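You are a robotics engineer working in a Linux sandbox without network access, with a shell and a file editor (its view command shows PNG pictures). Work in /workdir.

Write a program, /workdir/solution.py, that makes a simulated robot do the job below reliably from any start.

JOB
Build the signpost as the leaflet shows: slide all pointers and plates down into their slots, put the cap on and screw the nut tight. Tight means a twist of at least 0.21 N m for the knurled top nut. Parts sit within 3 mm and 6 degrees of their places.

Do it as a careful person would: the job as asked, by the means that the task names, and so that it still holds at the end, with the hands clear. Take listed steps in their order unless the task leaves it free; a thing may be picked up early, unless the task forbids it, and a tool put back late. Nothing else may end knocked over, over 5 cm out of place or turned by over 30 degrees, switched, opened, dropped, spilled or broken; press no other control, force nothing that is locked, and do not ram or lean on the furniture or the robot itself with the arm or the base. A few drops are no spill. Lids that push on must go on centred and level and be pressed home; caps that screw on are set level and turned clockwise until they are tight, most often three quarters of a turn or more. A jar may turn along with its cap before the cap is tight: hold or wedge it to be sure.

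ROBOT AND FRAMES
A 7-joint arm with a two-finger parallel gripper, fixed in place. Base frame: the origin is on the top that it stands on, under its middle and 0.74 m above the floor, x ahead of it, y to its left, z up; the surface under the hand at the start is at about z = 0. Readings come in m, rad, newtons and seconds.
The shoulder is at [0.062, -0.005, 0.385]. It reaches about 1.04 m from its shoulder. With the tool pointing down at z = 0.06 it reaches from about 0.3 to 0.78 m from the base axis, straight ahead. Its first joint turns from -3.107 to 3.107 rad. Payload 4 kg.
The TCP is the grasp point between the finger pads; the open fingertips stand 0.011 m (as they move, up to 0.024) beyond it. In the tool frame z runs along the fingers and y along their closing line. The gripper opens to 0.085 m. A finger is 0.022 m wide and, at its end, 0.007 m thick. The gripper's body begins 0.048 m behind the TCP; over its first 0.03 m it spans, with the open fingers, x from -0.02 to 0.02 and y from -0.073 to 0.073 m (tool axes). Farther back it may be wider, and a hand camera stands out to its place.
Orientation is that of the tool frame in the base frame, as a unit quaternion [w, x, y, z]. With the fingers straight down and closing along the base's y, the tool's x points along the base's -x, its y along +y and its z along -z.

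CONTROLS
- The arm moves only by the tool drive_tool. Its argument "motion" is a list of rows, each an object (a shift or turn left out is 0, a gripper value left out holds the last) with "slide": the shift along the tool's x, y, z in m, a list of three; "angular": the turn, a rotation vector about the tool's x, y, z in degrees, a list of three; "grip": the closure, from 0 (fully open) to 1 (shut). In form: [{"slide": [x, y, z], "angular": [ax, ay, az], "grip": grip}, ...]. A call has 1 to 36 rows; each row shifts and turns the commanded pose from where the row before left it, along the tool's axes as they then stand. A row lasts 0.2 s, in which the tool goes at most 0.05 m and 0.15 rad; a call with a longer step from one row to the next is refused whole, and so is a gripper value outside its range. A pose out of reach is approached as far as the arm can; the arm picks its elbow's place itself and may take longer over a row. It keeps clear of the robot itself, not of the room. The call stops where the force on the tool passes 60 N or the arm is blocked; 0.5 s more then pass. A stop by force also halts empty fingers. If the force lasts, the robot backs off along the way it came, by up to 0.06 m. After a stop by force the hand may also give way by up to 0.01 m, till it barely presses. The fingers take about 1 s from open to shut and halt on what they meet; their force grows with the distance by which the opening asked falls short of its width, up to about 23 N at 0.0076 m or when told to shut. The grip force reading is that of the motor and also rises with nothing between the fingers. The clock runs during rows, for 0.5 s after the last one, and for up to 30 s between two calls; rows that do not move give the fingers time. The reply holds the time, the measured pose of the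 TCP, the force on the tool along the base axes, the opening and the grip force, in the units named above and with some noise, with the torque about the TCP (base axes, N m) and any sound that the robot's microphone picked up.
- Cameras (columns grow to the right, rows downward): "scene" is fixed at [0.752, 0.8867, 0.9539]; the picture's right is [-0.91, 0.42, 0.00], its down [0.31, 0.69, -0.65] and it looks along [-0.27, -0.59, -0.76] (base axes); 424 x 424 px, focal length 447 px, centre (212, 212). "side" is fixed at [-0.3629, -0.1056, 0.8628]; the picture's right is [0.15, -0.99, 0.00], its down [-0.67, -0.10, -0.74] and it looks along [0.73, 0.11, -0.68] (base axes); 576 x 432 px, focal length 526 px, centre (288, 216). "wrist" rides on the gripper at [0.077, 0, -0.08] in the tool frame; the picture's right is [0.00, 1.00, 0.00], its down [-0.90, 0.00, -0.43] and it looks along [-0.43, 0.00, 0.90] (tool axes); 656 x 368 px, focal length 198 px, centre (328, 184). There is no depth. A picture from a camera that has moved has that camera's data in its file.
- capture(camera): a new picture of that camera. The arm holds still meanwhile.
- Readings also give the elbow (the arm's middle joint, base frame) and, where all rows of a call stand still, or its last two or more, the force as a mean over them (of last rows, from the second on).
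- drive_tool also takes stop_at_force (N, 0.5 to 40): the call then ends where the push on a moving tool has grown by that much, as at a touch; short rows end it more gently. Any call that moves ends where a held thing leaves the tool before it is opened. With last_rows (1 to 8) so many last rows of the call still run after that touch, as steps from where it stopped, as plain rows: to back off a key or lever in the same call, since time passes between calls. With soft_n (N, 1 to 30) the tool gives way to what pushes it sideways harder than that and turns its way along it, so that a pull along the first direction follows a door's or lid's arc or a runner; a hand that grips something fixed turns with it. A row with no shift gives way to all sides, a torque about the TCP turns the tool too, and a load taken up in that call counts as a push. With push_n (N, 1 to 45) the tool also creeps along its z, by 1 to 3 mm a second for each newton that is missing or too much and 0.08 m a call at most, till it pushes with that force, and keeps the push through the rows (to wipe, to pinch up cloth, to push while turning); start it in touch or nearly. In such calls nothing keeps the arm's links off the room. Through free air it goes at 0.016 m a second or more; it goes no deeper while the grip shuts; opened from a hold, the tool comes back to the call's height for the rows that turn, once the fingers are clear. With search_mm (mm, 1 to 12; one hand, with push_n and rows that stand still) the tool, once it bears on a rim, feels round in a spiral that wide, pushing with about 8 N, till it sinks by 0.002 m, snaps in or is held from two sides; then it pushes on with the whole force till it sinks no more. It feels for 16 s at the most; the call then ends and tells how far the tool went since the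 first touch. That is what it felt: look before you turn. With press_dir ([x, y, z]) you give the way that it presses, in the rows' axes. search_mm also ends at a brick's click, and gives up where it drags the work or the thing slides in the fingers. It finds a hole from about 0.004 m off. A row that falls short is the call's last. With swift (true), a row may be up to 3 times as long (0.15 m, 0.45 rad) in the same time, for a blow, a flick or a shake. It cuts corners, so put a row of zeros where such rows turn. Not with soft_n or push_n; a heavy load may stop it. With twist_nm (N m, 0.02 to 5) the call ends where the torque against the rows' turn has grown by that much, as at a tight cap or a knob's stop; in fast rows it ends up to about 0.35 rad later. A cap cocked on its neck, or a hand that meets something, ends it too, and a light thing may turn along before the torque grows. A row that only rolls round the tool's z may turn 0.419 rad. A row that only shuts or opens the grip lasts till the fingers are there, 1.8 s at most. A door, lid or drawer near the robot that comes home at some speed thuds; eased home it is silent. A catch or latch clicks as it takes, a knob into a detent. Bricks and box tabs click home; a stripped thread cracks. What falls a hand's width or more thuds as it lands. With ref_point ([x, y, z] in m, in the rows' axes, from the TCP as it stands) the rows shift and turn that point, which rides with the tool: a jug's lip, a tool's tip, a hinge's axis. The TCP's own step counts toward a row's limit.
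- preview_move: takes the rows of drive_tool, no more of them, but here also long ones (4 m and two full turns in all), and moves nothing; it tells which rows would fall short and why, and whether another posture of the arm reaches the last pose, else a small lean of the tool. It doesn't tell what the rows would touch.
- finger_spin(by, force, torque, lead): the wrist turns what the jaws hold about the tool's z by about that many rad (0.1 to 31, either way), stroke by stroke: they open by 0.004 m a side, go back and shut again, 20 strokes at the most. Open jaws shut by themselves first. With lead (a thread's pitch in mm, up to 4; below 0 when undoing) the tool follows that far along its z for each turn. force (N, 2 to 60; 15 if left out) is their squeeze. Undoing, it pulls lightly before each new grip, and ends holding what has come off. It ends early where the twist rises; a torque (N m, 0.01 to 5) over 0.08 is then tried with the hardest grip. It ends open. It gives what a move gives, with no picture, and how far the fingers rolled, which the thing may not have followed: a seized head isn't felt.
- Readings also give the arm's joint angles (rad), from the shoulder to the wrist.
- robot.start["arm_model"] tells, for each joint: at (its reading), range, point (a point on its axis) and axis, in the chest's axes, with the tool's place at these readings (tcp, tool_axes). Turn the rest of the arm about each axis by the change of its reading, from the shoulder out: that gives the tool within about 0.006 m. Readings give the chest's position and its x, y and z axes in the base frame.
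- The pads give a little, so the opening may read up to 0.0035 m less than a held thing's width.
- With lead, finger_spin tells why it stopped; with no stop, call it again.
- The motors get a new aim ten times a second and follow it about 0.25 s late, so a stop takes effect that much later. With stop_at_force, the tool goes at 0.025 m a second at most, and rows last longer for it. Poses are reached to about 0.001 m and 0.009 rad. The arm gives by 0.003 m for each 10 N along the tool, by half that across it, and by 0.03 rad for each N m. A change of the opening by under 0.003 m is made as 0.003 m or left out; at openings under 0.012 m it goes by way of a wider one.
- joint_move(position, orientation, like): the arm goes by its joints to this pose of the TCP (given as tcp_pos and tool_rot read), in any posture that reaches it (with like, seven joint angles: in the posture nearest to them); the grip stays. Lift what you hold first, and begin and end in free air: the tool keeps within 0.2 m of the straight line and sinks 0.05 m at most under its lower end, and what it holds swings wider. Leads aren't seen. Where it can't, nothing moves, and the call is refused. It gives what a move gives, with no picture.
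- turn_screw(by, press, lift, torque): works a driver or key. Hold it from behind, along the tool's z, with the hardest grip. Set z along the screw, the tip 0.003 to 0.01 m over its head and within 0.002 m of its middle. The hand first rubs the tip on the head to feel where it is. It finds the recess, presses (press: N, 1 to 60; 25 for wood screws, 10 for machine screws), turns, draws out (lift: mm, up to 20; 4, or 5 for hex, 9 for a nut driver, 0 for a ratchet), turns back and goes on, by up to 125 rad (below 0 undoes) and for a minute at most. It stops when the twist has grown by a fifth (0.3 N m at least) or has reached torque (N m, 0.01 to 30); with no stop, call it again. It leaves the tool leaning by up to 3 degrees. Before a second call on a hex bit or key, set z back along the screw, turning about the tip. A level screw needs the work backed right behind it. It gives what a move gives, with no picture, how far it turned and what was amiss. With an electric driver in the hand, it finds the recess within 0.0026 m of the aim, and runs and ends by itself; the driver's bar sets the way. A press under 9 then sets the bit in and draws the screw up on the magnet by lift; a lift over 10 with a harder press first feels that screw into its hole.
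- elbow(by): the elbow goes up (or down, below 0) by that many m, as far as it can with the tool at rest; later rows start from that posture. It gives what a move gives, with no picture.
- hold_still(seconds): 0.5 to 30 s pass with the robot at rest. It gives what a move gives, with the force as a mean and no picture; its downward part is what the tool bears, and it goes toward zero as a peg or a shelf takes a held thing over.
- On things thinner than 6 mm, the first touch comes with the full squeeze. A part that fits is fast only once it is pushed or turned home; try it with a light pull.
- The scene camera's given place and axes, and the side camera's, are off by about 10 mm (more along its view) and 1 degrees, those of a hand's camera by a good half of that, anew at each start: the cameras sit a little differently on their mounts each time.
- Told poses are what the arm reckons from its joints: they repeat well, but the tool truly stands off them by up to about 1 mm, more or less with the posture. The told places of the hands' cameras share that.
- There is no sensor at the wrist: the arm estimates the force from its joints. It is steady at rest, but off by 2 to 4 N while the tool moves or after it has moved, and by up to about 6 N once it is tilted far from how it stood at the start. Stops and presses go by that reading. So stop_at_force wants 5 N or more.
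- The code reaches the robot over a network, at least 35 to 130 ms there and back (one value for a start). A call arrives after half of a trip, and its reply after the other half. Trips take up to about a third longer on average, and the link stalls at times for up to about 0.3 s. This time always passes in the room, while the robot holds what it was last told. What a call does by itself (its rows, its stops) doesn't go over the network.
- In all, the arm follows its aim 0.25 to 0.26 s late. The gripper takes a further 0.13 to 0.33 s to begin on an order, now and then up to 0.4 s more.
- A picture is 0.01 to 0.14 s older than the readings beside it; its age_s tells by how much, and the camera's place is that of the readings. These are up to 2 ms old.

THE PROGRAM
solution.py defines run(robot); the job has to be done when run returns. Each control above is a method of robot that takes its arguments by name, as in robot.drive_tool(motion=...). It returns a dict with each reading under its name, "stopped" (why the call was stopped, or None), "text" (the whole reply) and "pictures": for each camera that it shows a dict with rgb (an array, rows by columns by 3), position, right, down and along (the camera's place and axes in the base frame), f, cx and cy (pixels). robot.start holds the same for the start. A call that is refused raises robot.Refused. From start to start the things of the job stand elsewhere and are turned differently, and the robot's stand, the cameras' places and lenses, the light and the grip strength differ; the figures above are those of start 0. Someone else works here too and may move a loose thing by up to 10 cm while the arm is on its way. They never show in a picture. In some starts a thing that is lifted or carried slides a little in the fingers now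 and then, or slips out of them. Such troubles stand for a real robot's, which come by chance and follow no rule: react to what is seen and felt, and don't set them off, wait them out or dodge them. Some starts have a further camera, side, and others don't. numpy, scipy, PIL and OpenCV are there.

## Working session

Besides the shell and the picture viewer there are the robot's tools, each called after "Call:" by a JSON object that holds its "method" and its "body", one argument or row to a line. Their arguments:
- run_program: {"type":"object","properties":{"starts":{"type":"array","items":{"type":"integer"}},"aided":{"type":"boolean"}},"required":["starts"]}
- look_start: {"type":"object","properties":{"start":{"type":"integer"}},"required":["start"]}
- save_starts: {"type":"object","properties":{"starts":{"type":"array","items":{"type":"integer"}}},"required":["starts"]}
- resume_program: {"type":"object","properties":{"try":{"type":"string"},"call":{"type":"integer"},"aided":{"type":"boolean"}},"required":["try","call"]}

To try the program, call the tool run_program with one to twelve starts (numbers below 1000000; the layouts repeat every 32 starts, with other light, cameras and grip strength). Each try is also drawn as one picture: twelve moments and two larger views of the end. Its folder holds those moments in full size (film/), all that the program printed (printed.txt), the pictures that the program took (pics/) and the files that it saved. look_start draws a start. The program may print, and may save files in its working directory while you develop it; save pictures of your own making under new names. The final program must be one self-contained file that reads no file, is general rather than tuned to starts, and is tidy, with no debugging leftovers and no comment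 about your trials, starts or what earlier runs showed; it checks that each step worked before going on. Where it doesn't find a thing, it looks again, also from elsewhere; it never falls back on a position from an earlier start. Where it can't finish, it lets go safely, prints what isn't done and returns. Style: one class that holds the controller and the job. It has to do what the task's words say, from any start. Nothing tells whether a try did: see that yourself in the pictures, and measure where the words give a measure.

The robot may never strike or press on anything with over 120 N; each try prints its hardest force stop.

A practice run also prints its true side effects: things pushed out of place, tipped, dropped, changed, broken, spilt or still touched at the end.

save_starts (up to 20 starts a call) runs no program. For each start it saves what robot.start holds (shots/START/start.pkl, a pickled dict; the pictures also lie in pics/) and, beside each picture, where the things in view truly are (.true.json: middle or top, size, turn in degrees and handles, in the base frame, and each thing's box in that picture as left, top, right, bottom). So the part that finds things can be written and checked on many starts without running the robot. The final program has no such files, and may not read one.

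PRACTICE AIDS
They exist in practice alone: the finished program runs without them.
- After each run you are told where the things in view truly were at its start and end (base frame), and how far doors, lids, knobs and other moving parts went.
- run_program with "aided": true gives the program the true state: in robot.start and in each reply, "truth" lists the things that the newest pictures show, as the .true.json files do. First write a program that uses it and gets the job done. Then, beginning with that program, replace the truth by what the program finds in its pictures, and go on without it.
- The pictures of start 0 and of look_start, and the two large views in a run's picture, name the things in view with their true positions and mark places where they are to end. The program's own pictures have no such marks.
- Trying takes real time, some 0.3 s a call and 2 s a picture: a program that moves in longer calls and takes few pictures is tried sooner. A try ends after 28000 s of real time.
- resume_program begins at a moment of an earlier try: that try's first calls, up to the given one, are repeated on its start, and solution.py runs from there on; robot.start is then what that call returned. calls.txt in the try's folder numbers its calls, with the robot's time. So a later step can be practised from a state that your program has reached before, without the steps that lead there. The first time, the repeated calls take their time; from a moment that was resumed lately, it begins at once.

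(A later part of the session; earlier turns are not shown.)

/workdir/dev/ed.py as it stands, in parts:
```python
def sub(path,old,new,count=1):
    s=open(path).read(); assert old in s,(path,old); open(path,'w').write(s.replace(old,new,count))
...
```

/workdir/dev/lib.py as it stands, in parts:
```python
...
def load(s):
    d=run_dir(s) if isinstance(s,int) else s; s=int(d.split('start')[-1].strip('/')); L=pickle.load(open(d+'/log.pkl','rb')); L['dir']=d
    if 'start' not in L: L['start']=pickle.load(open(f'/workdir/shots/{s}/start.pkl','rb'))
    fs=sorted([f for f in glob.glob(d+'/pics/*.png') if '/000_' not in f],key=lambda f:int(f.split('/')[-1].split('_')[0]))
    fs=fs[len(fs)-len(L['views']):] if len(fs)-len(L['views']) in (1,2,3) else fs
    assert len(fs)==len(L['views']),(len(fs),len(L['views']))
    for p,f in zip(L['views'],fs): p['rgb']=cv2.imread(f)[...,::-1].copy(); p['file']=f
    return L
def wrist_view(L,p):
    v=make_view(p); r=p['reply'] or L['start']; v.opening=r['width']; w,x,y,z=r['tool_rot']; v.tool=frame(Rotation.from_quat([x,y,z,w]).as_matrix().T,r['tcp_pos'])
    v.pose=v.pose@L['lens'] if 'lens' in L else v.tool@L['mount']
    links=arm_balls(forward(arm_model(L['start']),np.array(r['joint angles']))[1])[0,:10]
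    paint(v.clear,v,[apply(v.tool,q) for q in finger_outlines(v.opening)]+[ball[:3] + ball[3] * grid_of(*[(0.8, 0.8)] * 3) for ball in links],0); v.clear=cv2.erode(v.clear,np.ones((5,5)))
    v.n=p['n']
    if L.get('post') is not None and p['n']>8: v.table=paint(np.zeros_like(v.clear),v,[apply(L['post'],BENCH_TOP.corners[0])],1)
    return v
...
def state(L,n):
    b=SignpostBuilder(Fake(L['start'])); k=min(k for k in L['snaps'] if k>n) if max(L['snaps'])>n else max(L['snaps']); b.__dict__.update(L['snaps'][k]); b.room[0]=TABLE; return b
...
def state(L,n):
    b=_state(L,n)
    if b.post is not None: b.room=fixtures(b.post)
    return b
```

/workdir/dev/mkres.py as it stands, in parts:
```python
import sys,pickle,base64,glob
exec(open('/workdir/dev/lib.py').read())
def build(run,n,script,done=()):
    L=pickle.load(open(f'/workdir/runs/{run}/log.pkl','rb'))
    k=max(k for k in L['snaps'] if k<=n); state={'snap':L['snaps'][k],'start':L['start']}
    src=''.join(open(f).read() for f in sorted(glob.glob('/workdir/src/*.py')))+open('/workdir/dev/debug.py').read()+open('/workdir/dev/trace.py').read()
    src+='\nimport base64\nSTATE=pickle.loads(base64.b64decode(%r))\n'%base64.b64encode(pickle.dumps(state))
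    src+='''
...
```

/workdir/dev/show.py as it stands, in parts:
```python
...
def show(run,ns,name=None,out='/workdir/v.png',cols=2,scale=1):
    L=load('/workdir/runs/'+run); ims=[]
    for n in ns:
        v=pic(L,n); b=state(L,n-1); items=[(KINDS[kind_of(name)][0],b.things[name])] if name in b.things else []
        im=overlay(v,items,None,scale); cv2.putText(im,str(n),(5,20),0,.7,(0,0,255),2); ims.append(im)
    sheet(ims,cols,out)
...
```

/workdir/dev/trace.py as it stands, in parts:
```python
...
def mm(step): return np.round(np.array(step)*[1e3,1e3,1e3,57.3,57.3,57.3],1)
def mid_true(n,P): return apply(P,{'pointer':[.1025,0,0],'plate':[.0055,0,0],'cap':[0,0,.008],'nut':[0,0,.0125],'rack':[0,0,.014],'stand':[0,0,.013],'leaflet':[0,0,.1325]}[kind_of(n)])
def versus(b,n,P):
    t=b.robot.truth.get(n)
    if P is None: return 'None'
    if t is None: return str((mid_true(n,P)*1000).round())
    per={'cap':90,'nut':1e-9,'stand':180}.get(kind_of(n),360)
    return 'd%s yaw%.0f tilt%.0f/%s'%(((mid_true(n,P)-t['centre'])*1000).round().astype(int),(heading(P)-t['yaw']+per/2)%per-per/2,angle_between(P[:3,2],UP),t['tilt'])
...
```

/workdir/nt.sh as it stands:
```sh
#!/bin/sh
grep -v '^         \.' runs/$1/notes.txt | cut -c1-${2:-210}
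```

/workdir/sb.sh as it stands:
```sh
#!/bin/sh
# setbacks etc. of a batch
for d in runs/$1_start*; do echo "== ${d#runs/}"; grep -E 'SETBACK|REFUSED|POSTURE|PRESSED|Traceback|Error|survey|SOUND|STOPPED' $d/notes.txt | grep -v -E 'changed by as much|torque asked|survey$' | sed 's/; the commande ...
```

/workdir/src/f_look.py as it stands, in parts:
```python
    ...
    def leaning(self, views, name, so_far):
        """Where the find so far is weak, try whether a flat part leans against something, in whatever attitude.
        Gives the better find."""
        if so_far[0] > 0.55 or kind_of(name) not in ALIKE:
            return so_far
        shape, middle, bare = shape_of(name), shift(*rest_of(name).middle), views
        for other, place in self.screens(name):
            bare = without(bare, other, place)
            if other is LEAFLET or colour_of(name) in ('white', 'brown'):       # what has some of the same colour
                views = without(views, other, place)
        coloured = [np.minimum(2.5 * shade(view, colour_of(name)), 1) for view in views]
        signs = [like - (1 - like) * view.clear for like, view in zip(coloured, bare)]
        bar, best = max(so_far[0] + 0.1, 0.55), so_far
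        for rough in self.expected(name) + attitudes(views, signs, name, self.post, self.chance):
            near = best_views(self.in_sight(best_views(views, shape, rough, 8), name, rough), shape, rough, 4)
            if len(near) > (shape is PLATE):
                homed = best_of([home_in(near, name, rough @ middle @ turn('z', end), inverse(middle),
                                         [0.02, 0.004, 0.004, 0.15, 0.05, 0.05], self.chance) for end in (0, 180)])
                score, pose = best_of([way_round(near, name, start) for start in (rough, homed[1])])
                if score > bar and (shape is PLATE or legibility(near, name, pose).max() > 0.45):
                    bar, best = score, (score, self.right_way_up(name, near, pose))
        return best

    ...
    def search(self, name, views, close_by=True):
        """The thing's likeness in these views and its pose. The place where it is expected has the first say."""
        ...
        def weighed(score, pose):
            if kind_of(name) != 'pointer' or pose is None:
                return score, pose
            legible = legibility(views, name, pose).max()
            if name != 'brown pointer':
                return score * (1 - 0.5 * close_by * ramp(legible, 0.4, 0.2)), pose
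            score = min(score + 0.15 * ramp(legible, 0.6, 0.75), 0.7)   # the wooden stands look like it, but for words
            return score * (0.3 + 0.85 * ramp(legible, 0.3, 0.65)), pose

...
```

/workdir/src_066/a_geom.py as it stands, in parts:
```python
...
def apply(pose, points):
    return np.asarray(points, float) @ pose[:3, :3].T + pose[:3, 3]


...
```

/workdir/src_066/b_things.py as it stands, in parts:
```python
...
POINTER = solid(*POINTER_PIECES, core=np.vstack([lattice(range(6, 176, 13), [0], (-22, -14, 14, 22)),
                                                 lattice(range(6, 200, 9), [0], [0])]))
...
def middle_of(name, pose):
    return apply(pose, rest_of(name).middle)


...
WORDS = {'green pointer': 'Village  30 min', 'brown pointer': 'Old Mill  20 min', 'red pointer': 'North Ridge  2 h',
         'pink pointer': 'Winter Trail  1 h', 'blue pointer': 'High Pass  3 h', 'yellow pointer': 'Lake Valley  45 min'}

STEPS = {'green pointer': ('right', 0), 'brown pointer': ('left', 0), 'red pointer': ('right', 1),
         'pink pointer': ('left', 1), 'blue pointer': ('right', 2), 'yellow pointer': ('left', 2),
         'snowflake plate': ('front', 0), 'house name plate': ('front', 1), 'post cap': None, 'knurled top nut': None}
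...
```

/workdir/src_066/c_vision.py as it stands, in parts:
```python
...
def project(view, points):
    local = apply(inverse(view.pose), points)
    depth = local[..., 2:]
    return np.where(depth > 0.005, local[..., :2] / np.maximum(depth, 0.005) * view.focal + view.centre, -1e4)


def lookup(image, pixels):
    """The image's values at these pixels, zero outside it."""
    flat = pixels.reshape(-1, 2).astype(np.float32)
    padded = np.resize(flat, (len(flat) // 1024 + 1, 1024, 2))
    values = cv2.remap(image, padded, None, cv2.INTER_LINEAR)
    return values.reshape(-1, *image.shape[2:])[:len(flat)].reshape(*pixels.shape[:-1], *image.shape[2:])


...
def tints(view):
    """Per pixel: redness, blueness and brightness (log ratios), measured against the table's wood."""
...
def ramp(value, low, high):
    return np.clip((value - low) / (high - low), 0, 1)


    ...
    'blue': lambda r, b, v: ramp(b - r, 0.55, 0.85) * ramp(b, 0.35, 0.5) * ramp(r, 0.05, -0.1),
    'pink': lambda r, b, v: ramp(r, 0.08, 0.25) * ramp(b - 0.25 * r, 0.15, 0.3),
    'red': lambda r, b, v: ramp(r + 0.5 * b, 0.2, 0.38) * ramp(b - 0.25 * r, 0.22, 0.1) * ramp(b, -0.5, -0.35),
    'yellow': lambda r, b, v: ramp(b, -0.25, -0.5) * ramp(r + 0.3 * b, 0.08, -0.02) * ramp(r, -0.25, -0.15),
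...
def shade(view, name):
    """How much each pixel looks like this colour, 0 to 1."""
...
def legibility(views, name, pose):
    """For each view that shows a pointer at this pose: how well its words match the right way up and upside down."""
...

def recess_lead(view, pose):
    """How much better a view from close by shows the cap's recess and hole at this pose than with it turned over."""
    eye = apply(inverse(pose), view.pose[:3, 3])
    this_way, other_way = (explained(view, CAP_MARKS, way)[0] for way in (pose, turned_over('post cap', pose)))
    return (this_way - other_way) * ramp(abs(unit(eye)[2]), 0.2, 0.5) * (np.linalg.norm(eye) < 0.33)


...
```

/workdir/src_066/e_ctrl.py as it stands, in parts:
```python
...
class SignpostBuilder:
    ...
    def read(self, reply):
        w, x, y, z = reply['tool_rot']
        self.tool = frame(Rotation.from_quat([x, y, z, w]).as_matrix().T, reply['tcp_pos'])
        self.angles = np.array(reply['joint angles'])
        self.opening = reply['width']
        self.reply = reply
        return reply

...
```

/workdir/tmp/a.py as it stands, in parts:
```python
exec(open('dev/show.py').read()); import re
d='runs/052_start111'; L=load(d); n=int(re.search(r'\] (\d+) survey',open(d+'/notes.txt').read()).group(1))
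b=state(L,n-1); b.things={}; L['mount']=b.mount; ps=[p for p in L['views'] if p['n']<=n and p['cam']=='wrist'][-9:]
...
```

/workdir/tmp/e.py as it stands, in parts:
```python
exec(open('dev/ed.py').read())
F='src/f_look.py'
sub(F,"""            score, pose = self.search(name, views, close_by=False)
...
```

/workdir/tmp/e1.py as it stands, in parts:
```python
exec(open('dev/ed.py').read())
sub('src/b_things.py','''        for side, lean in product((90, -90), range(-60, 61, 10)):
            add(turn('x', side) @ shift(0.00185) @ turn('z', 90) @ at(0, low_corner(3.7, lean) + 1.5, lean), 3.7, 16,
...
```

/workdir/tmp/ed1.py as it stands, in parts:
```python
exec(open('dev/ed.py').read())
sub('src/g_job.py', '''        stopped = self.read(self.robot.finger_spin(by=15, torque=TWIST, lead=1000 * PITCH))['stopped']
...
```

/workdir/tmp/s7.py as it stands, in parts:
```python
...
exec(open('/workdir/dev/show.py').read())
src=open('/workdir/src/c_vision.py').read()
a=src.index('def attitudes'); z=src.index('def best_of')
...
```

```bash
cd /workdir; cat src_066/*.py > tmp/final_066.py; cp tmp/final_066.py solution.py; ./sb.sh 066 190
```

```text
== 066_start160
[ 255] call 114 joint_move STOPPED the held thing left the tool
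[ 255] 114 SETBACK the arm stopped: the held thing left the tool @ build make_way park go_to_best travel swing
[ 389] call 194 joint_move STOPPED the held thing left the tool
[ 389] 194 SETBACK the arm stopped: the held thing left the tool @ build fit_in over_seat go_to_best travel swing
[ 740] 415 SETBACK the pink pointer would not go in @ build fit_in
[1445] call 773 drive_tool STOPPED stopped in row 9: the torque grew by the amount asked
== 066_start161
[1128] call 581 drive_tool STOPPED stopped in row 5: the torque grew by the amount asked
== 066_start162
[  50] call 20 POSTURE [ 0.87 -0.    0.    2.13  0.02  1.2   1.9 ] [ 0.74  0.   -0.13  2.13  0.02  1.2   1.9 ]
[ 341] call 140 joint_move STOPPED the held thing left the tool
[ 341] 140 SETBACK the arm stopped: the held thing left the tool @ build fit_in over_seat go_to_best travel swing
[ 399] 157 SETBACK no hold on the brown pointer was in reach @ build fetch pick
[ 475] 177 SETBACK no hold on the brown pointer was in reach @ build fetch pick
[1127] call 553 drive_tool STOPPED stopped in row 5: the held thing left the tool
[1127] 553 SETBACK the arm stopped: stopped in row 5: the held thing left the tool @ build fetch pick move
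[1218] call 615 joint_move STOPPED the held thing left the tool
[1218] 615 SETBACK the arm stopped: the held thing left the tool @ build fit_in over_seat go_to_best travel swing
[1567] call 707 drive_tool STOPPED stopped in row 19: the torque grew by the amount asked
== 066_start163
[  44] 21 survey | house 0.38 d[ 0  0 -1] yaw-1 tilt0/0
[ 814] call 409 POSTURE [ 2.05 -0.94  1.08  1.48 -0.57  1.2  -0.61] [ 1.87 -0.53  1.56  1.48 -1.13  1.64 -0.24]
[ 831] call 410 POSTURE [ 2.34 -1.12  0.39  1.38 -0.37  1.39 -0.71] [ 1.7  -0.69  1.06  1.4   1.94 -2.04  3.04]
[ 831] REFUSED joint_move it found no way there; nothing moved from [ 1.7  -0.69  1.06  1.4   1.94 -2.04  3.04] to [ 2.63 -1.3  -0.31  1.28 -0.16  1.58 -0.82] [ 0.079 -0.203  0.778]
[ 859] REFUSED joint_move it found no way there; nothing moved from [ 2.25 -0.42  0.36  0.56  1.34  1.66  0.92] to [ 2.75 -0.08 -0.21  1.17  1.45  0.66  1.49] [-0.373  0.259  1.043]
[ 859] REFUSED joint_move it found no way there; nothing moved from [ 2.25 -0.42  0.36  0.56  1.34  1.66  0.92] to [ 2.63 -0.28 -0.27  1.02  1.84  1.48  0.35] [0.064 0.251 1.116]
[ 888] 420 SETBACK no clear way for the arm @ build fetch pick go_to_best
[ 920] 421 SETBACK no clear way for the arm @ build fetch locate look_closely look_at go_to_free go_to_best
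[ 989] call 432 POSTURE [ 1.21 -0.    0.13  2.45 -0.08  0.7   1.01] [ 1.07 -0.   -0.    2.45 -0.08  0.7   1.02]
[1002] 440 survey | yello 0.53 d[-1  3  0] yaw-0 tilt89/102
[1123] call 461 POSTURE [ 2.94 -0.19 -0.19  0.62  0.3   0.37 -1.56] [ 2.84 -0.19 -0.22  0.62  0.16  0.36 -1.49]
[1788] call 763 drive_tool STOPPED stopped in row 3: the torque grew by the amount asked
== 066_start164
[ 417] 206 PRESSED red pointer 0.048
[ 463] call 223 joint_move STOPPED the held thing left the tool
[ 463] 223 SETBACK the arm stopped: the held thing left the tool @ build fit_in over_seat go_to_best travel swing
[1212] call 574 drive_tool STOPPED stopped in row 2: the torque grew by the amount asked
== 066_start165
[  24] call 7 POSTURE [ 0.61 -0.03  0.    2.25  0.    0.92  0.44] [ 0.45 -0.03 -0.15  2.25 -0.01  0.92  0.45]
[  29] call 9 POSTURE [ 0.72 -0.    0.    2.23 -0.    0.92 -1.24] [ 0.48  0.   -0.24  2.22  0.    0.92 -1.25]
[  58] 25 survey | house 0.41 d[0 3 2] yaw1 tilt0/0
[ 304] call 119 POSTURE [ 0.35  0.01  0.59  1.91 -0.21  1.29 -1.17] [ 0.18  0.02  0.42  1.91 -0.21  1.29 -1.17]
[1008] 516 SETBACK the knurled top nut is not in the hand @ build fetch pick check_grip
[1054] 534 survey | knurl 0.81 d[-1 -1 -1] yaw0 tilt0/0
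[1415] call 636 drive_tool STOPPED stopped in row 4: the torque grew by the amount asked
== 066_start166
[  54] 25 survey | red p 0.57 d[-334  101   18] yaw63 tilt1/94 | pink  0.39 d[334 -97 -13] yaw-62 tilt88/0
[ 138] 48 survey | pink  0.36 d[ 333 -100  -18] yaw-62 tilt85/0
[ 197] call 58 POSTURE [0.9  0.01 0.   2.1  0.01 1.09 0.15] [ 0.74  0.02 -0.17  2.1   0.02  1.09  0.14]
[ 205] 64 survey | pink  0.34 d[0 2 1] yaw-2 tilt3/0
[ 290] REFUSED joint_move it found no way there; nothing moved from [ 0.72  0.96 -0.51  0.95 -0.96  1.52 -1.01] to [ 0.73  1.21 -0.38  1.6  -1.66  1.66 -1.78] [0.142 0.602 0.403]
[ 290] REFUSED joint_move it found no way there; nothing moved from [ 0.72  0.96 -0.51  0.95 -0.96  1.52 -1.01] to [ 0.73  1.46 -0.27  2.26 -2.35  1.79 -2.55] [0.199 0.523 0.18 ]
[ 290] REFUSED joint_move it found no way there; nothing moved from [ 0.72  0.96 -0.51  0.95 -0.96  1.52 -1.01] to [ 0.78  1.16 -0.52  1.7  -1.68  1.44 -1.55] [0.059 0.62  0.407]
[ 290] REFUSED joint_move it found no way there; nothing moved from [ 0.72  0.96 -0.51  0.95 -0.96  1.52 -1.01] to [ 0.77  1.1  -0.42  1.6  -1.74  1.6  -1.85] [0.127 0.626 0.457]
[ 290] REFUSED joint_move it found no way there; nothing moved from [ 0.72  0.96 -0.51  0.95 -0.96  1.52 -1.01] to [ 0.81  1.25 -0.33  2.26 -2.52  1.67 -2.69] [0.197 0.568 0.24 ]
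[ 290] REFUSED joint_move it found no way there; nothing moved from [ 0.72  0.96 -0.51  0.95 -0.96  1.52 -1.01] to [ 0.77  1.1  -0.42  1.6  -1.74  1.6  -1.85] [0.127 0.626 0.457]
[ 290] REFUSED joint_move it found no way there; nothing moved from [ 0.72  0.96 -0.51  0.95 -0.96  1.52 -1.01] to [ 0.81  1.25 -0.33  2.26 -2.52  1.67 -2.69] [0.197 0.568 0.24 ]
[ 290] REFUSED joint_move it found no way there; nothing moved from [ 0.72  0.96 -0.51  0.95 -0.96  1.52 -1.01] to [ 0.09  1.12 -0.41  1.64 -1.59  1.56 -1.8 ] [0.458 0.447 0.416]
[ 290] REFUSED joint_move it found no way there; nothing moved from [ 0.72  0.96 -0.51  0.95 -0.96  1.52 -1.01] to [-0.55  1.28 -0.31  2.34 -2.22  1.6  -2.6 ] [0.582 0.082 0.24 ]
[ 290] REFUSED joint_move it found no way there; nothing moved from [ 0.72  0.96 -0.51  0.95 -0.96  1.52 -1.01] to [ 0.26  1.   -0.54  1.65 -1.5   1.47 -1.75] [0.32  0.522 0.478]
[ 290] REFUSED joint_move it found no way there; nothing moved from [ 0.72  0.96 -0.51  0.95 -0.96  1.52 -1.01] to [ 0.74  0.89 -0.49  1.59 -1.54  1.37 -2.01] [0.078 0.619 0.495]
[ 290] REFUSED joint_move it found no way there; nothing moved from [ 0.72  0.96 -0.51  0.95 -0.96  1.52 -1.01] to [ 0.76  0.83 -0.46  2.23 -2.12  1.21 -3.  ] [0.056 0.566 0.38 ]
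[ 290] REFUSED joint_move it found no way there; nothing moved from [ 0.72  0.96 -0.51  0.95 -0.96  1.52 -1.01] to [ 0.39  1.03 -0.37  1.52 -1.46  1.64 -1.92] [0.306 0.525 0.456]
[ 290] REFUSED joint_move it found no way there; nothing moved from [ 0.72  0.96 -0.51  0.95 -0.96  1.52 -1.01] to [ 0.06  1.1  -0.22  2.09 -1.97  1.76 -2.82] [0.487 0.361 0.377]
[ 359] call 118 joint_move STOPPED the held thing left the tool
[ 359] 118 SETBACK the arm stopped: the held thing left the tool @ build make_way park go_to_best travel swing
[ 601] call 243 POSTURE [ 0.48  0.05  0.64  1.99 -0.49  1.42  0.65] [ 0.35  0.04  0.5   1.99 -0.49  1.41  0.64]
[ 605] REFUSED joint_move it found no way there; nothing moved from [ 0.23 -0.19  1.49  1.96 -1.13  1.57 -0.23] to [-0.04 -0.4   2.36  1.94 -1.78  1.76 -1.11] [-0.075 -0.41   0.755]
[ 763] call 339 drive_tool STOPPED stopped in row 5: the held thing left the tool
[ 763] 339 SETBACK the arm stopped: stopped in row 5: the held thing left the tool @ build fetch pick move
[ 988] 470 SETBACK the red pointer would not go in @ build fit_in
[1231] REFUSED joint_move it found no way there; nothing moved from [ 0.97  0.88 -0.41  1.41  0.71  1.58  0.45] to [ 1.14  0.85 -0.05  2.    1.1   1.91  0.48] [0.396 0.126 0.412]
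[1778] call 842 drive_tool STOPPED stopped in row 2: the torque grew by the amount asked
== 066_start167
[  43] call 20 POSTURE [ 0.8  -0.04  0.    2.16  0.03  1.19  1.97] [ 0.66 -0.04 -0.14  2.16  0.03  1.19  1.98]
[  94] call 29 POSTURE [-1.38  0.12  0.05  2.09 -0.91  1.17 -2.22] [-1.26  0.12  0.18  2.09 -0.92  1.19 -2.2 ]
[ 198] 81 PRESSED green pointer 0.072
[1203] call 569 drive_tool STOPPED stopped in row 6: the torque grew by the amount asked
== 066_start168
[  53] call 19 POSTURE [-1.06  0.07  0.    2.04  0.05  1.22  2.08] [-0.94  0.07  0.14  2.04  0.04  1.22  2.09]
[1151] call 561 drive_tool STOPPED stopped in row 10: the torque grew by the amount asked
== 066_start169
[  44] 21 survey | house 0.37 d[ 0 -1  1] yaw0 tilt1/0
[ 157] call 57 joint_move STOPPED the held thing left the tool
[ 157] 57 SETBACK the arm stopped: the held thing left the tool @ build make_way park go_to_best travel swing
[ 628] call 309 drive_tool STOPPED stopped in row 6: the held thing left the tool
[ 628] 309 SETBACK the arm stopped: stopped in row 6: the held thing left the tool @ build fetch pick move
[ 670] call 324 joint_move STOPPED the held thing left the tool
[ 670] 324 SETBACK the arm stopped: the held thing left the tool @ build fit_in over_seat go_to_best travel swing
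[1059] call 549 drive_tool STOPPED stopped in row 4: the held thing left the tool
[1059] 549 SETBACK the arm stopped: stopped in row 4: the held thing left the tool @ build fetch pick move
[1426] call 668 drive_tool STOPPED stopped in row 2: the torque grew by the amount asked
== 066_start170
[  41] 20 survey | leafl 0.55 d[18 -1 -1] yaw7 tilt0/0
[ 427] call 203 POSTURE [ 0.35  0.05  0.    2.2  -0.22  0.84  1.36] [ 0.23  0.06 -0.12  2.2  -0.21  0.84  1.35]
[ 942] 553 SETBACK the knurled top nut would not go in @ build fit_in
[1092] call 616 POSTURE [ 0.67  0.08  0.    1.88 -0.    1.18  0.12] [ 0.56  0.08 -0.12  1.88  0.01  1.18  0.1 ]
[1163] call 622 POSTURE [ 1.47  1.03  2.53  1.43 -0.76  1.75 -2.94] [ 1.58  0.95  2.42  1.44 -0.63  1.64 -3.05]
[1289] call 649 drive_tool STOPPED stopped in row 5: the torque grew by the amount asked
== 066_start173
[ 105] call 35 POSTURE [ 0.94  0.03  0.    2.37 -0.23  0.23 -2.82] [ 0.81  0.04 -0.13  2.36 -0.19  0.23 -2.86]
[ 130] call 45 POSTURE [ 0.37  0.01 -0.44  1.74  0.54  1.39  1.53] [ 0.5   0.01 -0.31  1.75  0.54  1.39  1.52]
[ 500] 260 PRESSED pink pointer 0.024
[ 754] 423 SETBACK the post cap has been moved @ build fetch pick
[1131] call 556 drive_tool STOPPED stopped in row 6: the torque grew by the amount asked
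```

```bash
cd /workdir && ./nt.sh 066_start166 170 | grep -v REFUSED | sed -n 1,24p; echo; ./nt.sh 066_start163 200 | awk -F'[][|]' '$2>740 && $2<1330' | head -50
```

```text
[  29|  56] 12 post [0.4996 0.34  ] 0.5 lens [-1.6  3.5 -1.1  0.  -0.1  0. ]
[  33|  60] 14   explored 2
[  54| 294] 25 survey | red p 0.57 d[-334  101   18] yaw63 tilt1/94 | pink  0.39 d[334 -97 -13] yaw-62 tilt88/0
[ 100| 324] 33 post [0.4996 0.34  ] 0.2 lens [-1.1  3.4 -0.9  0.  -0.2  0.4]
[ 124| 381] 40   explored 2
[ 138| 483] 48 survey | pink  0.36 d[ 333 -100  -18] yaw-62 tilt85/0
[ 191| 536] 55   explored 2
[ 197| 540] call 58 POSTURE [0.9  0.01 0.   2.1  0.01 1.09 0.15] [ 0.74  0.02 -0.17  2.1   0.02  1.09  0.14]
[ 205| 581] 64 survey | pink  0.34 d[0 2 1] yaw-2 tilt3/0
[ 223| 620] 69 locate pink pointer d[-1 -1 -1] yaw-0 tilt0/0 0.36 0.40/0.75
[ 223| 626] 69 in the way of green pointer : yellow pointer
[ 262| 655] 79 locate yellow pointer d[0 1 0] yaw1 tilt90/90 0.84 0.70/0.50
[ 280| 670] 88  picked (x135 z0 l-0* edge) last [0.79, 1, 0.71]
[ 280| 678] 88   explored 2
[ 290| 692] 90   explored 2
[ 290| 693] 90   explored 2
[ 290| 695] 90   explored 2
[ 290| 697] 90   explored 2
[ 309| 722] 98  gauge (x135 z0 l-0* edge) w 0.0547 [ 0.1  0.4  1.1 -0.  -0.4  0.1] d[0 0 0] yaw26 tilt90/90 m 0.83
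[ 318| 731] 102  let go
[ 318| 731] 102  parked
[ 318| 738] 102 in the way of green pointer : post cap
[ 340| 761] 110 locate post cap d[-1  0  0] yaw1 tilt0/0 0.9 
[ 355| 774] 117  picked (x-0 z27 l-0) last [0.89, 1, 0.83]

[ 745|1143] 370  picked (x42 z19 l-0) last [0.84, 1, 0.8]
[ 752|1154] 378  gauge (x42 z19 l-0) w 0.004 [-0.4  0.3 -0.6  0.1  0.1  0.1] d[ 1  0 -1] yaw-0 tilt0/0 m 0.91
[ 761|1165] 391   steps 9 sight [ 0.3 -0. ] [0.2 0.1] [0.3 0. ]
[ 767|1170] 394  let go
[ 775|1176] 398 height blue pointer -3 d[1 1 2] yaw-0 tilt0/1
[ 787|1205] 403   explored None
[ 787|1206] 403   explored 6
[ 814|1219] call 409 POSTURE [ 2.05 -0.94  1.08  1.48 -0.57  1.2  -0.61] [ 1.87 -0.53  1.56  1.48 -1.13  1.64 -0.24]
[ 831|1227] call 410 POSTURE [ 2.34 -1.12  0.39  1.38 -0.37  1.39 -0.71] [ 1.7  -0.69  1.06  1.4   1.94 -2.04  3.04]
[ 831|1227] REFUSED joint_move it found no way there; nothing moved from [ 1.7  -0.69  1.06  1.4   1.94 -2.04  3.04] to [ 2.63 -1.3  -0.31  1.28 -0.16  1.58 -0.82] [ 0.079 -0.203  0.778]
[ 831|1242] 410   explored None
[ 831|1247] 410   explored None
[ 831|1255] 410   explored 5
[ 859|1270] REFUSED joint_move it found no way there; nothing moved from [ 2.25 -0.42  0.36  0.56  1.34  1.66  0.92] to [ 2.75 -0.08 -0.21  1.17  1.45  0.66  1.49] [-0.373  0.259  1.043]
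[ 859|1279] 413   explored 5
[ 859|1281] REFUSED joint_move it found no way there; nothing moved from [ 2.25 -0.42  0.36  0.56  1.34  1.66  0.92] to [ 2.63 -0.28 -0.27  1.02  1.84  1.48  0.35] [0.064 0.251 1.116]
[ 859|1289] 413   explored 4
[ 883|1309] 419 locate yellow pointer d[ 0  1 -2] yaw-0 tilt102/102 0.75 0.45/0.69
[ 888|1325] 420   explored None
[ 888|1344] 420   explored None
[ 888|1356] 420   explored None
[ 888|1365] 420   explored None
[ 888|1375] 420   explored None
[ 888|1388] 420   explored None
[ 888|1403] 420   explored None
[ 888|1419] 420   explored None
[ 888|1419] 420 SETBACK no clear way for the arm @ build fetch pick go_to_best
[ 920|1447] 421   explored None
[ 920|1457] 421   explored None
[ 920|1469] 421   explored None
[ 920|1486] 421   explored None
[ 920|1503] 421   explored None
[ 920|1519] 421   explored None
[ 920|1535] 421   explored None
[ 920|1554] 421   explored None
[ 920|1554] 421 SETBACK no clear way for the arm @ build fetch locate look_closely look_at go_to_free go_to_best
[ 951|1584] 422   explored 5
[ 987|1604] 431   explored 2
[ 989|1605] call 432 POSTURE [ 1.21 -0.    0.13  2.45 -0.08  0.7   1.01] [ 1.07 -0.   -0.    2.45 -0.08  0.7   1.02]
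[ 991|1607] 434   explored 2
[1002|1619] 440 survey | yello 0.53 d[-1  3  0] yaw-0 tilt89/102
[1013|1636] 444   explored None
[1013|1649] 444   explored None
[1013|1663] 444   explored None
[1013|1672] 444   explored 6
[1079|1711] 457 locate yellow pointer d[ 0  0 -2] yaw-0 tilt102/102 0.72 0.67/0.43
[1084|1730] 458   explored None
[1084|1743] 458   explored None
[1084|1746] 458   explored 6
[1123|1765] call 461 POSTURE [ 2.94 -0.19 -0.19  0.62  0.3   0.37 -1.56] [ 2.84 -0.19 -0.22  0.62  0.16  0.36 -1.49]
```

```bash
cd /workdir && export OMP_NUM_THREADS=1 && ./nt.sh 066_start166 170 | grep -E 'red p|pink' ; cat > tmp/c1.py <<'E'
exec(open('/workdir/dev/show.py').read()); import re
# tints of red and pink pointers at each locate
for d in sorted(glob.glob('/workdir/runs/066_*')):
    L=load(d)
    for l in open(d+'/notes.txt'):
        m=re.match(r'\[.*?\] (\d+) locate (red|pink) pointer',l)
        if not m: continue
        n=int(m.group(1)); name=m.group(2)+' pointer'; b=state(L,n+1); L['mount']=b.mount
        vs=[wrist_view(L,p) for p in L['views'] if p['n']<=n][-2:]; P=b.things[name]; out=[]
        for v in vs:
            px=project(v,apply(P,POINTER.core)); ok=lookup(v.clear,px)>.99
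            if ok.sum()<5: continue
            t=np.median(lookup(tints(v),px)[ok],0); out.append('%s r%.2f p%.2f'%(t.round(2),lookup(shade(v,'red'),px)[ok].mean(),lookup(shade(v,'pink'),px)[ok].mean()))
        print(d[-3:],n,name[:4],' | '.join(out),' words',*['%s %.2f'%(o[:3],legibility(vs,o,P).max()) for o in WORDS])
E
python tmp/c1.py
```

```text
[  54| 294] 25 survey | red p 0.57 d[-334  101   18] yaw63 tilt1/94 | pink  0.39 d[334 -97 -13] yaw-62 tilt88/0
[ 138| 483] 48 survey | pink  0.36 d[ 333 -100  -18] yaw-62 tilt85/0
[ 205| 581] 64 survey | pink  0.34 d[0 2 1] yaw-2 tilt3/0
[ 223| 620] 69 locate pink pointer d[-1 -1 -1] yaw-0 tilt0/0 0.36 0.40/0.75
[ 747|1254] 332 locate red pointer d[0 1 0] yaw0 tilt95/94 0.6 0.76/0.52
[ 781|1305] 344 locate red pointer d[0 1 0] yaw-0 tilt95/94 0.59 0.79/0.54
[ 837|1361] 373 locate red pointer d[ 0  1 -1] yaw-47 tilt90/90 0.85 0.78/0.56
[ 890|1415] 400 locate red pointer d[-1  0 -1] yaw-0 tilt0/0 0.78 0.78/0.56
[ 988|1509] 470 SETBACK the red pointer would not go in @ build fit_in
[1007|1536] 475 locate red pointer d[-1  0 -1] yaw0 tilt0/0 0.74 0.79/0.52
[1059|1582] 508 height red pointer -2 d[0 0 2] yaw0 tilt0/1
[1073|1604] 512 locate pink pointer d[0 0 0] yaw-0 tilt0/0 0.68 0.77/0.39
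[1135|1659] 548 height pink pointer -2 d[0 0 2] yaw0 tilt0/1
160 105 pink [ 0.69  0.38 -1.21] r0.19 p0.44 | [ 0.53  0.66 -0.74] r0.00 p0.91  words gre 0.62 bro 0.58 red 0.65 pin 0.75 blu 0.62 yel 0.17
160 186 red  [ 0.73  0.03 -1.16] r0.84 p0.01 | [ 0.67 -0.11 -1.44] r0.89 p0.00  words gre 0.55 bro 0.60 red 0.80 pin 0.70 blu 0.70 yel 0.23
160 200 red  [ 0.67  0.01 -1.17] r0.86 p0.00 | [ 0.63 -0.02 -1.18] r0.91 p0.00  words gre 0.53 bro 0.58 red 0.80 pin 0.69 blu 0.69 yel 0.26
160 270 pink [ 0.58  0.81 -0.58] r0.00 p0.84 | [ 0.52  0.73 -0.48] r0.00 p0.84  words gre 0.65 bro 0.60 red 0.68 pin 0.78 blu 0.62 yel 0.14
160 297 pink [ 0.58  0.67 -0.82] r0.00 p0.85 | [ 0.62  0.35 -1.11] r0.26 p0.29  words gre 0.67 bro 0.63 red 0.68 pin 0.77 blu 0.64 yel 0.16
160 421 pink [ 0.58  0.7  -0.76] r0.00 p0.85 | [ 0.52  0.3  -0.95] r0.50 p0.28  words gre 0.62 bro 0.59 red 0.67 pin 0.77 blu 0.62 yel 0.15
161 162 red  [ 0.74 -0.04 -1.55] r0.85 p0.00 | [ 0.68 -0.02 -1.19] r0.85 p0.00  words gre 0.50 bro 0.56 red 0.77 pin 0.65 blu 0.64 yel 0.18
161 202 pink [ 0.69  0.39 -1.1 ] r0.34 p0.43 | [ 0.58  0.72 -0.81] r0.00 p0.84  words gre 0.61 bro 0.56 red 0.66 pin 0.75 blu 0.61 yel 0.18
162 288 red  [ 0.77  0.04 -1.58] r0.85 p0.00 | [ 0.79  0.06 -1.13] r0.86 p0.01  words gre 0.49 bro 0.54 red 0.76 pin 0.64 blu 0.64 yel 0.20
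162 327 pink [ 0.64  0.72 -0.91] r0.00 p0.85 | [ 0.66  0.43 -1.34] r0.09 p0.60  words gre 0.60 bro 0.55 red 0.64 pin 0.72 blu 0.59 yel 0.15
162 350 pink [ 0.56  0.58 -0.74] r0.00 p0.93 | [ 0.63  0.35 -1.31] r0.27 p0.40  words gre 0.61 bro 0.55 red 0.63 pin 0.73 blu 0.59 yel 0.19
163 133 pink [ 0.68  0.39 -1.24] r0.23 p0.49 | [ 0.61  0.65 -0.93] r0.00 p0.91  words gre 0.58 bro 0.53 red 0.62 pin 0.74 blu 0.59 yel 0.21
163 279 red  [ 0.87  0.07 -1.38] r0.83 p0.01 | [ 0.5   0.   -1.05] r0.83 p0.03  words gre 0.51 bro 0.55 red 0.74 pin 0.65 blu 0.61 yel 0.15
163 319 pink [ 0.71  0.51 -1.06] r0.05 p0.81 | [ 0.6   0.67 -0.82] r0.00 p0.90  words gre 0.60 bro 0.53 red 0.62 pin 0.74 blu 0.58 yel 0.19
164 43 pink [ 0.6   0.66 -0.95] r0.00 p0.88 | [ 0.43  0.63 -0.67] r0.00 p0.91  words gre 0.61 bro 0.55 red 0.64 pin 0.74 blu 0.59 yel 0.16
164 148 red  [ 0.85 -0.01 -1.19] r0.85 p0.00 | [ 0.67  0.03 -1.42] r0.86 p0.00  words gre 0.49 bro 0.53 red 0.77 pin 0.65 blu 0.65 yel 0.18
164 215 pink [ 0.64  0.58 -1.01] r0.00 p0.92 | [ 0.57  0.5  -1.19] r0.01 p0.88  words gre 0.59 bro 0.56 red 0.62 pin 0.71 blu 0.56 yel 0.16
164 229 pink [ 0.58  0.53 -0.94] r0.00 p0.95 | [ 0.58  0.47 -1.12] r0.03 p0.86  words gre 0.59 bro 0.56 red 0.65 pin 0.73 blu 0.60 yel 0.19
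165 150 red  [ 0.81  0.03 -1.24] r0.87 p0.00 | [ 0.68 -0.06 -1.43] r0.90 p0.00  words gre 0.50 bro 0.55 red 0.77 pin 0.64 blu 0.64 yel 0.24
165 190 pink [ 0.6   0.7  -1.11] r0.01 p0.80 | [ 0.64  0.36 -1.13] r0.23 p0.45  words gre 0.58 bro 0.55 red 0.63 pin 0.73 blu 0.59 yel 0.16
165 215 pink [ 0.61  0.62 -0.77] r0.00 p0.88 | [ 0.67  0.36 -1.2 ] r0.29 p0.33  words gre 0.61 bro 0.56 red 0.65 pin 0.74 blu 0.59 yel 0.17
166 69 pink [ 0.66  0.34 -1.23] r0.32 p0.28 | [ 0.66  0.34 -1.25] r0.29 p0.27  words gre 0.61 bro 0.55 red 0.65 pin 0.75 blu 0.61 yel 0.17
166 332 red  [ 0.5   0.31 -0.61] r0.32 p0.17 | [ 0.88  0.25 -1.13] r0.81 p0.02  words gre 0.49 bro 0.54 red 0.76 pin 0.64 blu 0.63 yel 0.17
166 344 red  [ 0.85  0.25 -1.08] r0.82 p0.01 | [ 0.49  0.32 -0.6 ] r0.28 p0.22  words gre 0.51 bro 0.55 red 0.79 pin 0.67 blu 0.66 yel 0.20
166 373 red  [ 0.81  0.01 -1.44] r0.84 p0.00 | [ 0.83 -0.09 -1.48] r0.86 p0.00  words gre 0.51 bro 0.56 red 0.78 pin 0.66 blu 0.65 yel 0.20
166 400 red  [ 0.75  0.04 -1.03] r0.82 p0.01 | [ 0.62 -0.08 -1.36] r0.84 p0.00  words gre 0.53 bro 0.58 red 0.78 pin 0.68 blu 0.66 yel 0.17
166 475 red  [ 0.43  0.07 -0.84] r0.80 p0.00 | [ 0.8  -0.06 -1.46] r0.84 p0.00  words gre 0.53 bro 0.53 red 0.79 pin 0.68 blu 0.67 yel 0.15
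166 512 pink [ 0.6   0.61 -0.91] r0.00 p0.92 | [ 0.66  0.35 -1.26] r0.27 p0.32  words gre 0.63 bro 0.57 red 0.65 pin 0.77 blu 0.61 yel 0.17
167 130 red  [ 0.81  0.17 -1.92] r0.79 p0.02 | [ 0.87  0.07 -1.27] r0.83 p0.01  words gre 0.52 bro 0.56 red 0.78 pin 0.66 blu 0.66 yel 0.19
167 170 pink [ 0.69  0.4  -1.09] r0.18 p0.51 | [ 0.55  0.69 -0.71] r0.00 p0.87  words gre 0.63 bro 0.59 red 0.63 pin 0.74 blu 0.59 yel 0.16
168 48 red  [ 0.72 -0.09 -1.44] r0.88 p0.00 | [ 0.85  0.1  -1.4 ] r0.85 p0.02  words gre 0.48 bro 0.56 red 0.77 pin 0.63 blu 0.63 yel 0.19
168 198 red  [ 0.75 -0.1  -1.49] r0.86 p0.00 | [ 0.74  0.08 -1.16] r0.83 p0.00  words gre 0.53 bro 0.54 red 0.78 pin 0.67 blu 0.66 yel 0.13
168 240 pink [ 0.56  0.75 -0.84] r0.00 p0.85 | [ 0.51  0.08 -1.  ] r0.62 p0.30  words gre 0.63 bro 0.58 red 0.63 pin 0.72 blu 0.58 yel 0.14
169 44 red  [ 0.78  0.01 -1.4 ] r0.83 p0.00 | [ 0.85 -0.   -1.46] r0.80 p0.00  words gre 0.49 bro 0.57 red 0.77 pin 0.64 blu 0.65 yel 0.14
169 143 red  [ 0.67  0.03 -1.12] r0.85 p0.01 | [ 0.88 -0.11 -1.46] r0.84 p0.00  words gre 0.51 bro 0.56 red 0.78 pin 0.67 blu 0.65 yel 0.16
169 183 pink [ 0.52  0.7  -0.68] r0.00 p0.88 | [ 0.72  0.25 -1.21] r0.73 p0.15  words gre 0.62 bro 0.59 red 0.63 pin 0.74 blu 0.59 yel 0.18
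170 114 red  [ 0.8  -0.03 -1.23] r0.86 p0.00 | [ 0.86 -0.06 -1.59] r0.88 p0.00  words gre 0.48 bro 0.53 red 0.76 pin 0.62 blu 0.62 yel 0.16
170 158 pink [ 0.6   0.55 -0.96] r0.00 p0.93 | [ 0.62  0.52 -1.09] r0.01 p0.87  words gre 0.60 bro 0.54 red 0.63 pin 0.76 blu 0.57 yel 0.20
170 185 pink [ 0.59  0.53 -0.79] r0.00 p0.95 | [ 0.71  0.56 -1.04] r0.01 p0.89  words gre 0.60 bro 0.54 red 0.64 pin 0.75 blu 0.58 yel 0.19
173 49 pink [ 0.57  0.47 -1.12] r0.00 p0.90 | [ 0.61  0.69 -0.89] r0.00 p0.92  words gre 0.60 bro 0.56 red 0.62 pin 0.71 blu 0.57 yel 0.23
173 182 red  [ 0.88  0.04 -1.24] r0.83 p0.00 | [ 0.7  -0.05 -1.28] r0.86 p0.00  words gre 0.48 bro 0.53 red 0.76 pin 0.65 blu 0.63 yel 0.20
173 218 pink [ 0.55  0.59 -0.82] r0.00 p0.95 | [ 0.55  0.34 -1.18] r0.25 p0.44  words gre 0.59 bro 0.54 red 0.64 pin 0.74 blu 0.59 yel 0.19
```

```bash
cd /workdir && export OMP_NUM_THREADS=1 && python - <<'E'
exec(open('dev/ed.py').read())
sub('src/b_things.py',"""
STEPS = {""","""LIKE_IN_COLOUR = {'red pointer': 'pink pointer', 'pink pointer': 'red pointer'}

STEPS = {""")
sub('src/c_vision.py',"def recess_lead(",'''def reading(views, name, pose):
    """How well a pointer at this pose shows its words; -1 if it shows those of the pointer that is like it in colour."""
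    own = legibility(views, name, pose).max()
    other = legibility(views, LIKE_IN_COLOUR[name], pose).max() if name in LIKE_IN_COLOUR else 0
    return own if other < max(own, 0.5) + 0.02 else -1


def recess_lead(''')
sub('src/c_vision.py',"""ramp(r, 0.08, 0.25) * ramp(b - 0.25 * r, 0.15, 0.3),""","""ramp(r, 0.08, 0.25) * ramp(b - 0.25 * r - 0.15 * v, 0.24, 0.37),""")
sub('src/c_vision.py',"""ramp(r + 0.5 * b, 0.2, 0.38) * ramp(b - 0.25 * r, 0.22, 0.1) * ramp(b, -0.5, -0.35),""","""(ramp(r + 0.5 * b, 0.2, 0.38) * ramp(b - 0.25 * r - 0.15 * v, 0.38, 0.26)
                            * ramp(b, -0.5, -0.35)),""")
sub('src/f_look.py',"""            legible = legibility(views, name, pose).max()
            if name != 'brown pointer':
                return score * (1 - 0.5 * close_by * ramp(legible, 0.4, 0.2)), pose
""","""            legible = reading(views, name, pose)
            if name != 'brown pointer':
                return score * (1 - 0.5 * close_by * ramp(legible, 0.4, 0.2) if legible >= 0 else 0.2), pose
""")
sub('src/f_look.py',"legibility(near, name, pose).max() > 0.45","reading(near, name, pose) > 0.45")
E
cat > tmp/c2.py <<'E'
exec(open('/workdir/dev/lib.py').read()); import re
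src=open('/workdir/dev/trace.py').read(); exec(src[src.index('def mid_true'):src.index('def hs')])
for d in sorted(glob.glob('/workdir/runs/066_*'))[int(sys.argv[1])::2]:
    L=load(d); n=int(re.search(r'\] (\d+) survey',open(d+'/notes.txt').read()).group(1))
    b=state(L,n+1); L['mount']=b.mount; ps=[p for p in L['views'] if p['n']<=n and p['cam']=='wrist'][-9:]
    vs=[wrist_view(L,p) for p in ps]; b.robot.truth={t['name']:t for p in ps for t in p['truth'] or []}; out=[]
    b.things={k:b.things[k] for k in ('leaflet','green pointer')}
    for name in ('red pointer','pink pointer'):
        sc,P=b.search(name,vs,close_by=False); o=LIKE_IN_COLOUR[name]
        out.append('%s %.2f %s own %.2f other %.2f'%(name[:4],sc,versus(b,name,P),legibility(vs,name,P).max(),legibility(vs,o,P).max()))
    print(d[-3:],' | '.join(out),flush=True)
    out=[]
    for l in open(d+'/notes.txt'):
        m=re.match(r'\[.*?\] (\d+) locate (red|pink) pointer',l)
        if not m: continue
        n=int(m.group(1)); name=m.group(2)+' pointer'; o=LIKE_IN_COLOUR[name]; b=state(L,n+1); L['mount']=b.mount
        vs=[wrist_view(L,p) for p in L['views'] if p['n']<=n][-2:]; P=b.things[name]
        s1,P1=b.search(name,vs); b.things[o]=b.things.pop(name); s2,P2=b.search(o,vs)
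        out.append('%s %.2f/%.2f%s'%(name[:4],s1,s2,'' if P2 is None or np.linalg.norm(middle_of(o,P2)-middle_of(o,P))<.04 else '(else)'))
    print('     ',*out,flush=True)
E
python tmp/c2.py 0 > tmp/o1.txt & python tmp/c2.py 1 > tmp/o2.txt; wait; cat tmp/o1.txt tmp/o2.txt
```

```text
160 red  0.83 d[ 0 -1  4] yaw-0 tilt1/0 own 0.78 other 0.67 | pink 0.61 d[-1 -3 10] yaw1 tilt3/0 own 0.47 other 0.42
      pink 0.67/0.78(else) red  0.80/0.11(else) red  0.79/0.54(else) pink 0.68/0.05 pink 0.73/0.27(else) pink 0.61/0.29(else)
162 red  0.78 d[-1  0  0] yaw-0 tilt0/0 own 0.77 other 0.69 | pink 0.71 d[-1  1  0] yaw0 tilt0/0 own 0.75 other 0.68
      red  0.74/0.14 pink 0.73/0.07 pink 0.78/0.12
164 red  0.82 d[-1  0  2] yaw-0 tilt1/0 own 0.77 other 0.69 | pink 0.72 d[-1 -1  1] yaw1 tilt1/0 own 0.60 other 0.55
      pink 0.76/0.29(else) red  0.84/0.58(else) pink 0.84/0.08 pink 0.81/0.07
166 red  0.66 d[0 5 3] yaw0 tilt87/94 own 0.79 other 0.69 | pink 0.66 d[0 0 1] yaw1 tilt1/0 own 0.73 other 0.67
      pink 0.81/0.72(else) red  0.70/0.50(else) red  0.69/0.37(else) red  0.82/0.65(else) red  0.79/0.32(else) red  0.74/0.42(else) pink 0.81/0.19(else)
168 red  0.73 d[ 2 -1 -1] yaw0 tilt3/3 own 0.69 other 0.59 | pink 0.72 d[-1 -1  2] yaw-0 tilt1/0 own 0.76 other 0.66
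      red  0.79/0.61(else) red  0.78/0.63(else) pink 0.64/0.09
170 red  0.79 d[1 0 0] yaw-0 tilt5/5 own 0.75 other 0.66 | pink 0.74 d[ 0 -1  0] yaw0 tilt1/0 own 0.61 other 0.47
      red  0.81/0.08 pink 0.81/0.19(else) pink 0.83/0.08
161 red  0.83 d[-2 -1  1] yaw0 tilt1/0 own 0.78 other 0.67 | pink 0.66 d[ 1  2 -1] yaw-0 tilt1/0 own 0.74 other 0.68
      red  0.83/0.08 pink 0.72/0.08
163 red  0.81 d[1 0 0] yaw-1 tilt1/0 own 0.78 other 0.69 | pink 0.68 d[1 1 1] yaw-0 tilt1/0 own 0.69 other 0.59
      pink 0.79/0.10 red  0.81/0.10 pink 0.83/0.11
165 red  0.72 d[-5 -5  7] yaw0 tilt1/0 own 0.76 other 0.66 | pink 0.74 d[ 1 -2 -3] yaw1 tilt0/0 own 0.67 other 0.64
      red  0.79/0.07 pink 0.74/0.23 pink 0.79/0.11
167 red  0.65 d[-1  2  3] yaw0 tilt0/0 own 0.76 other 0.69 | pink 0.71 d[ 2 -1 -1] yaw-0 tilt0/0 own 0.67 other 0.61
      red  0.75/0.33(else) pink 0.75/0.35(else)
169 red  0.79 d[0 0 1] yaw0 tilt0/0 own 0.78 other 0.68 | pink 0.70 d[1 0 1] yaw0 tilt3/0 own 0.64 other 0.61
      red  0.82/0.14(else) red  0.82/0.83(else) pink 0.63/0.10
173 red  0.79 d[-1 -2  2] yaw-0 tilt4/4 own 0.79 other 0.67 | pink 0.70 d[ 0 -2  2] yaw0 tilt1/2 own 0.73 other 0.65
      pink 0.80/0.37(else) red  0.81/0.78(else) pink 0.77/0.29(else)
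```

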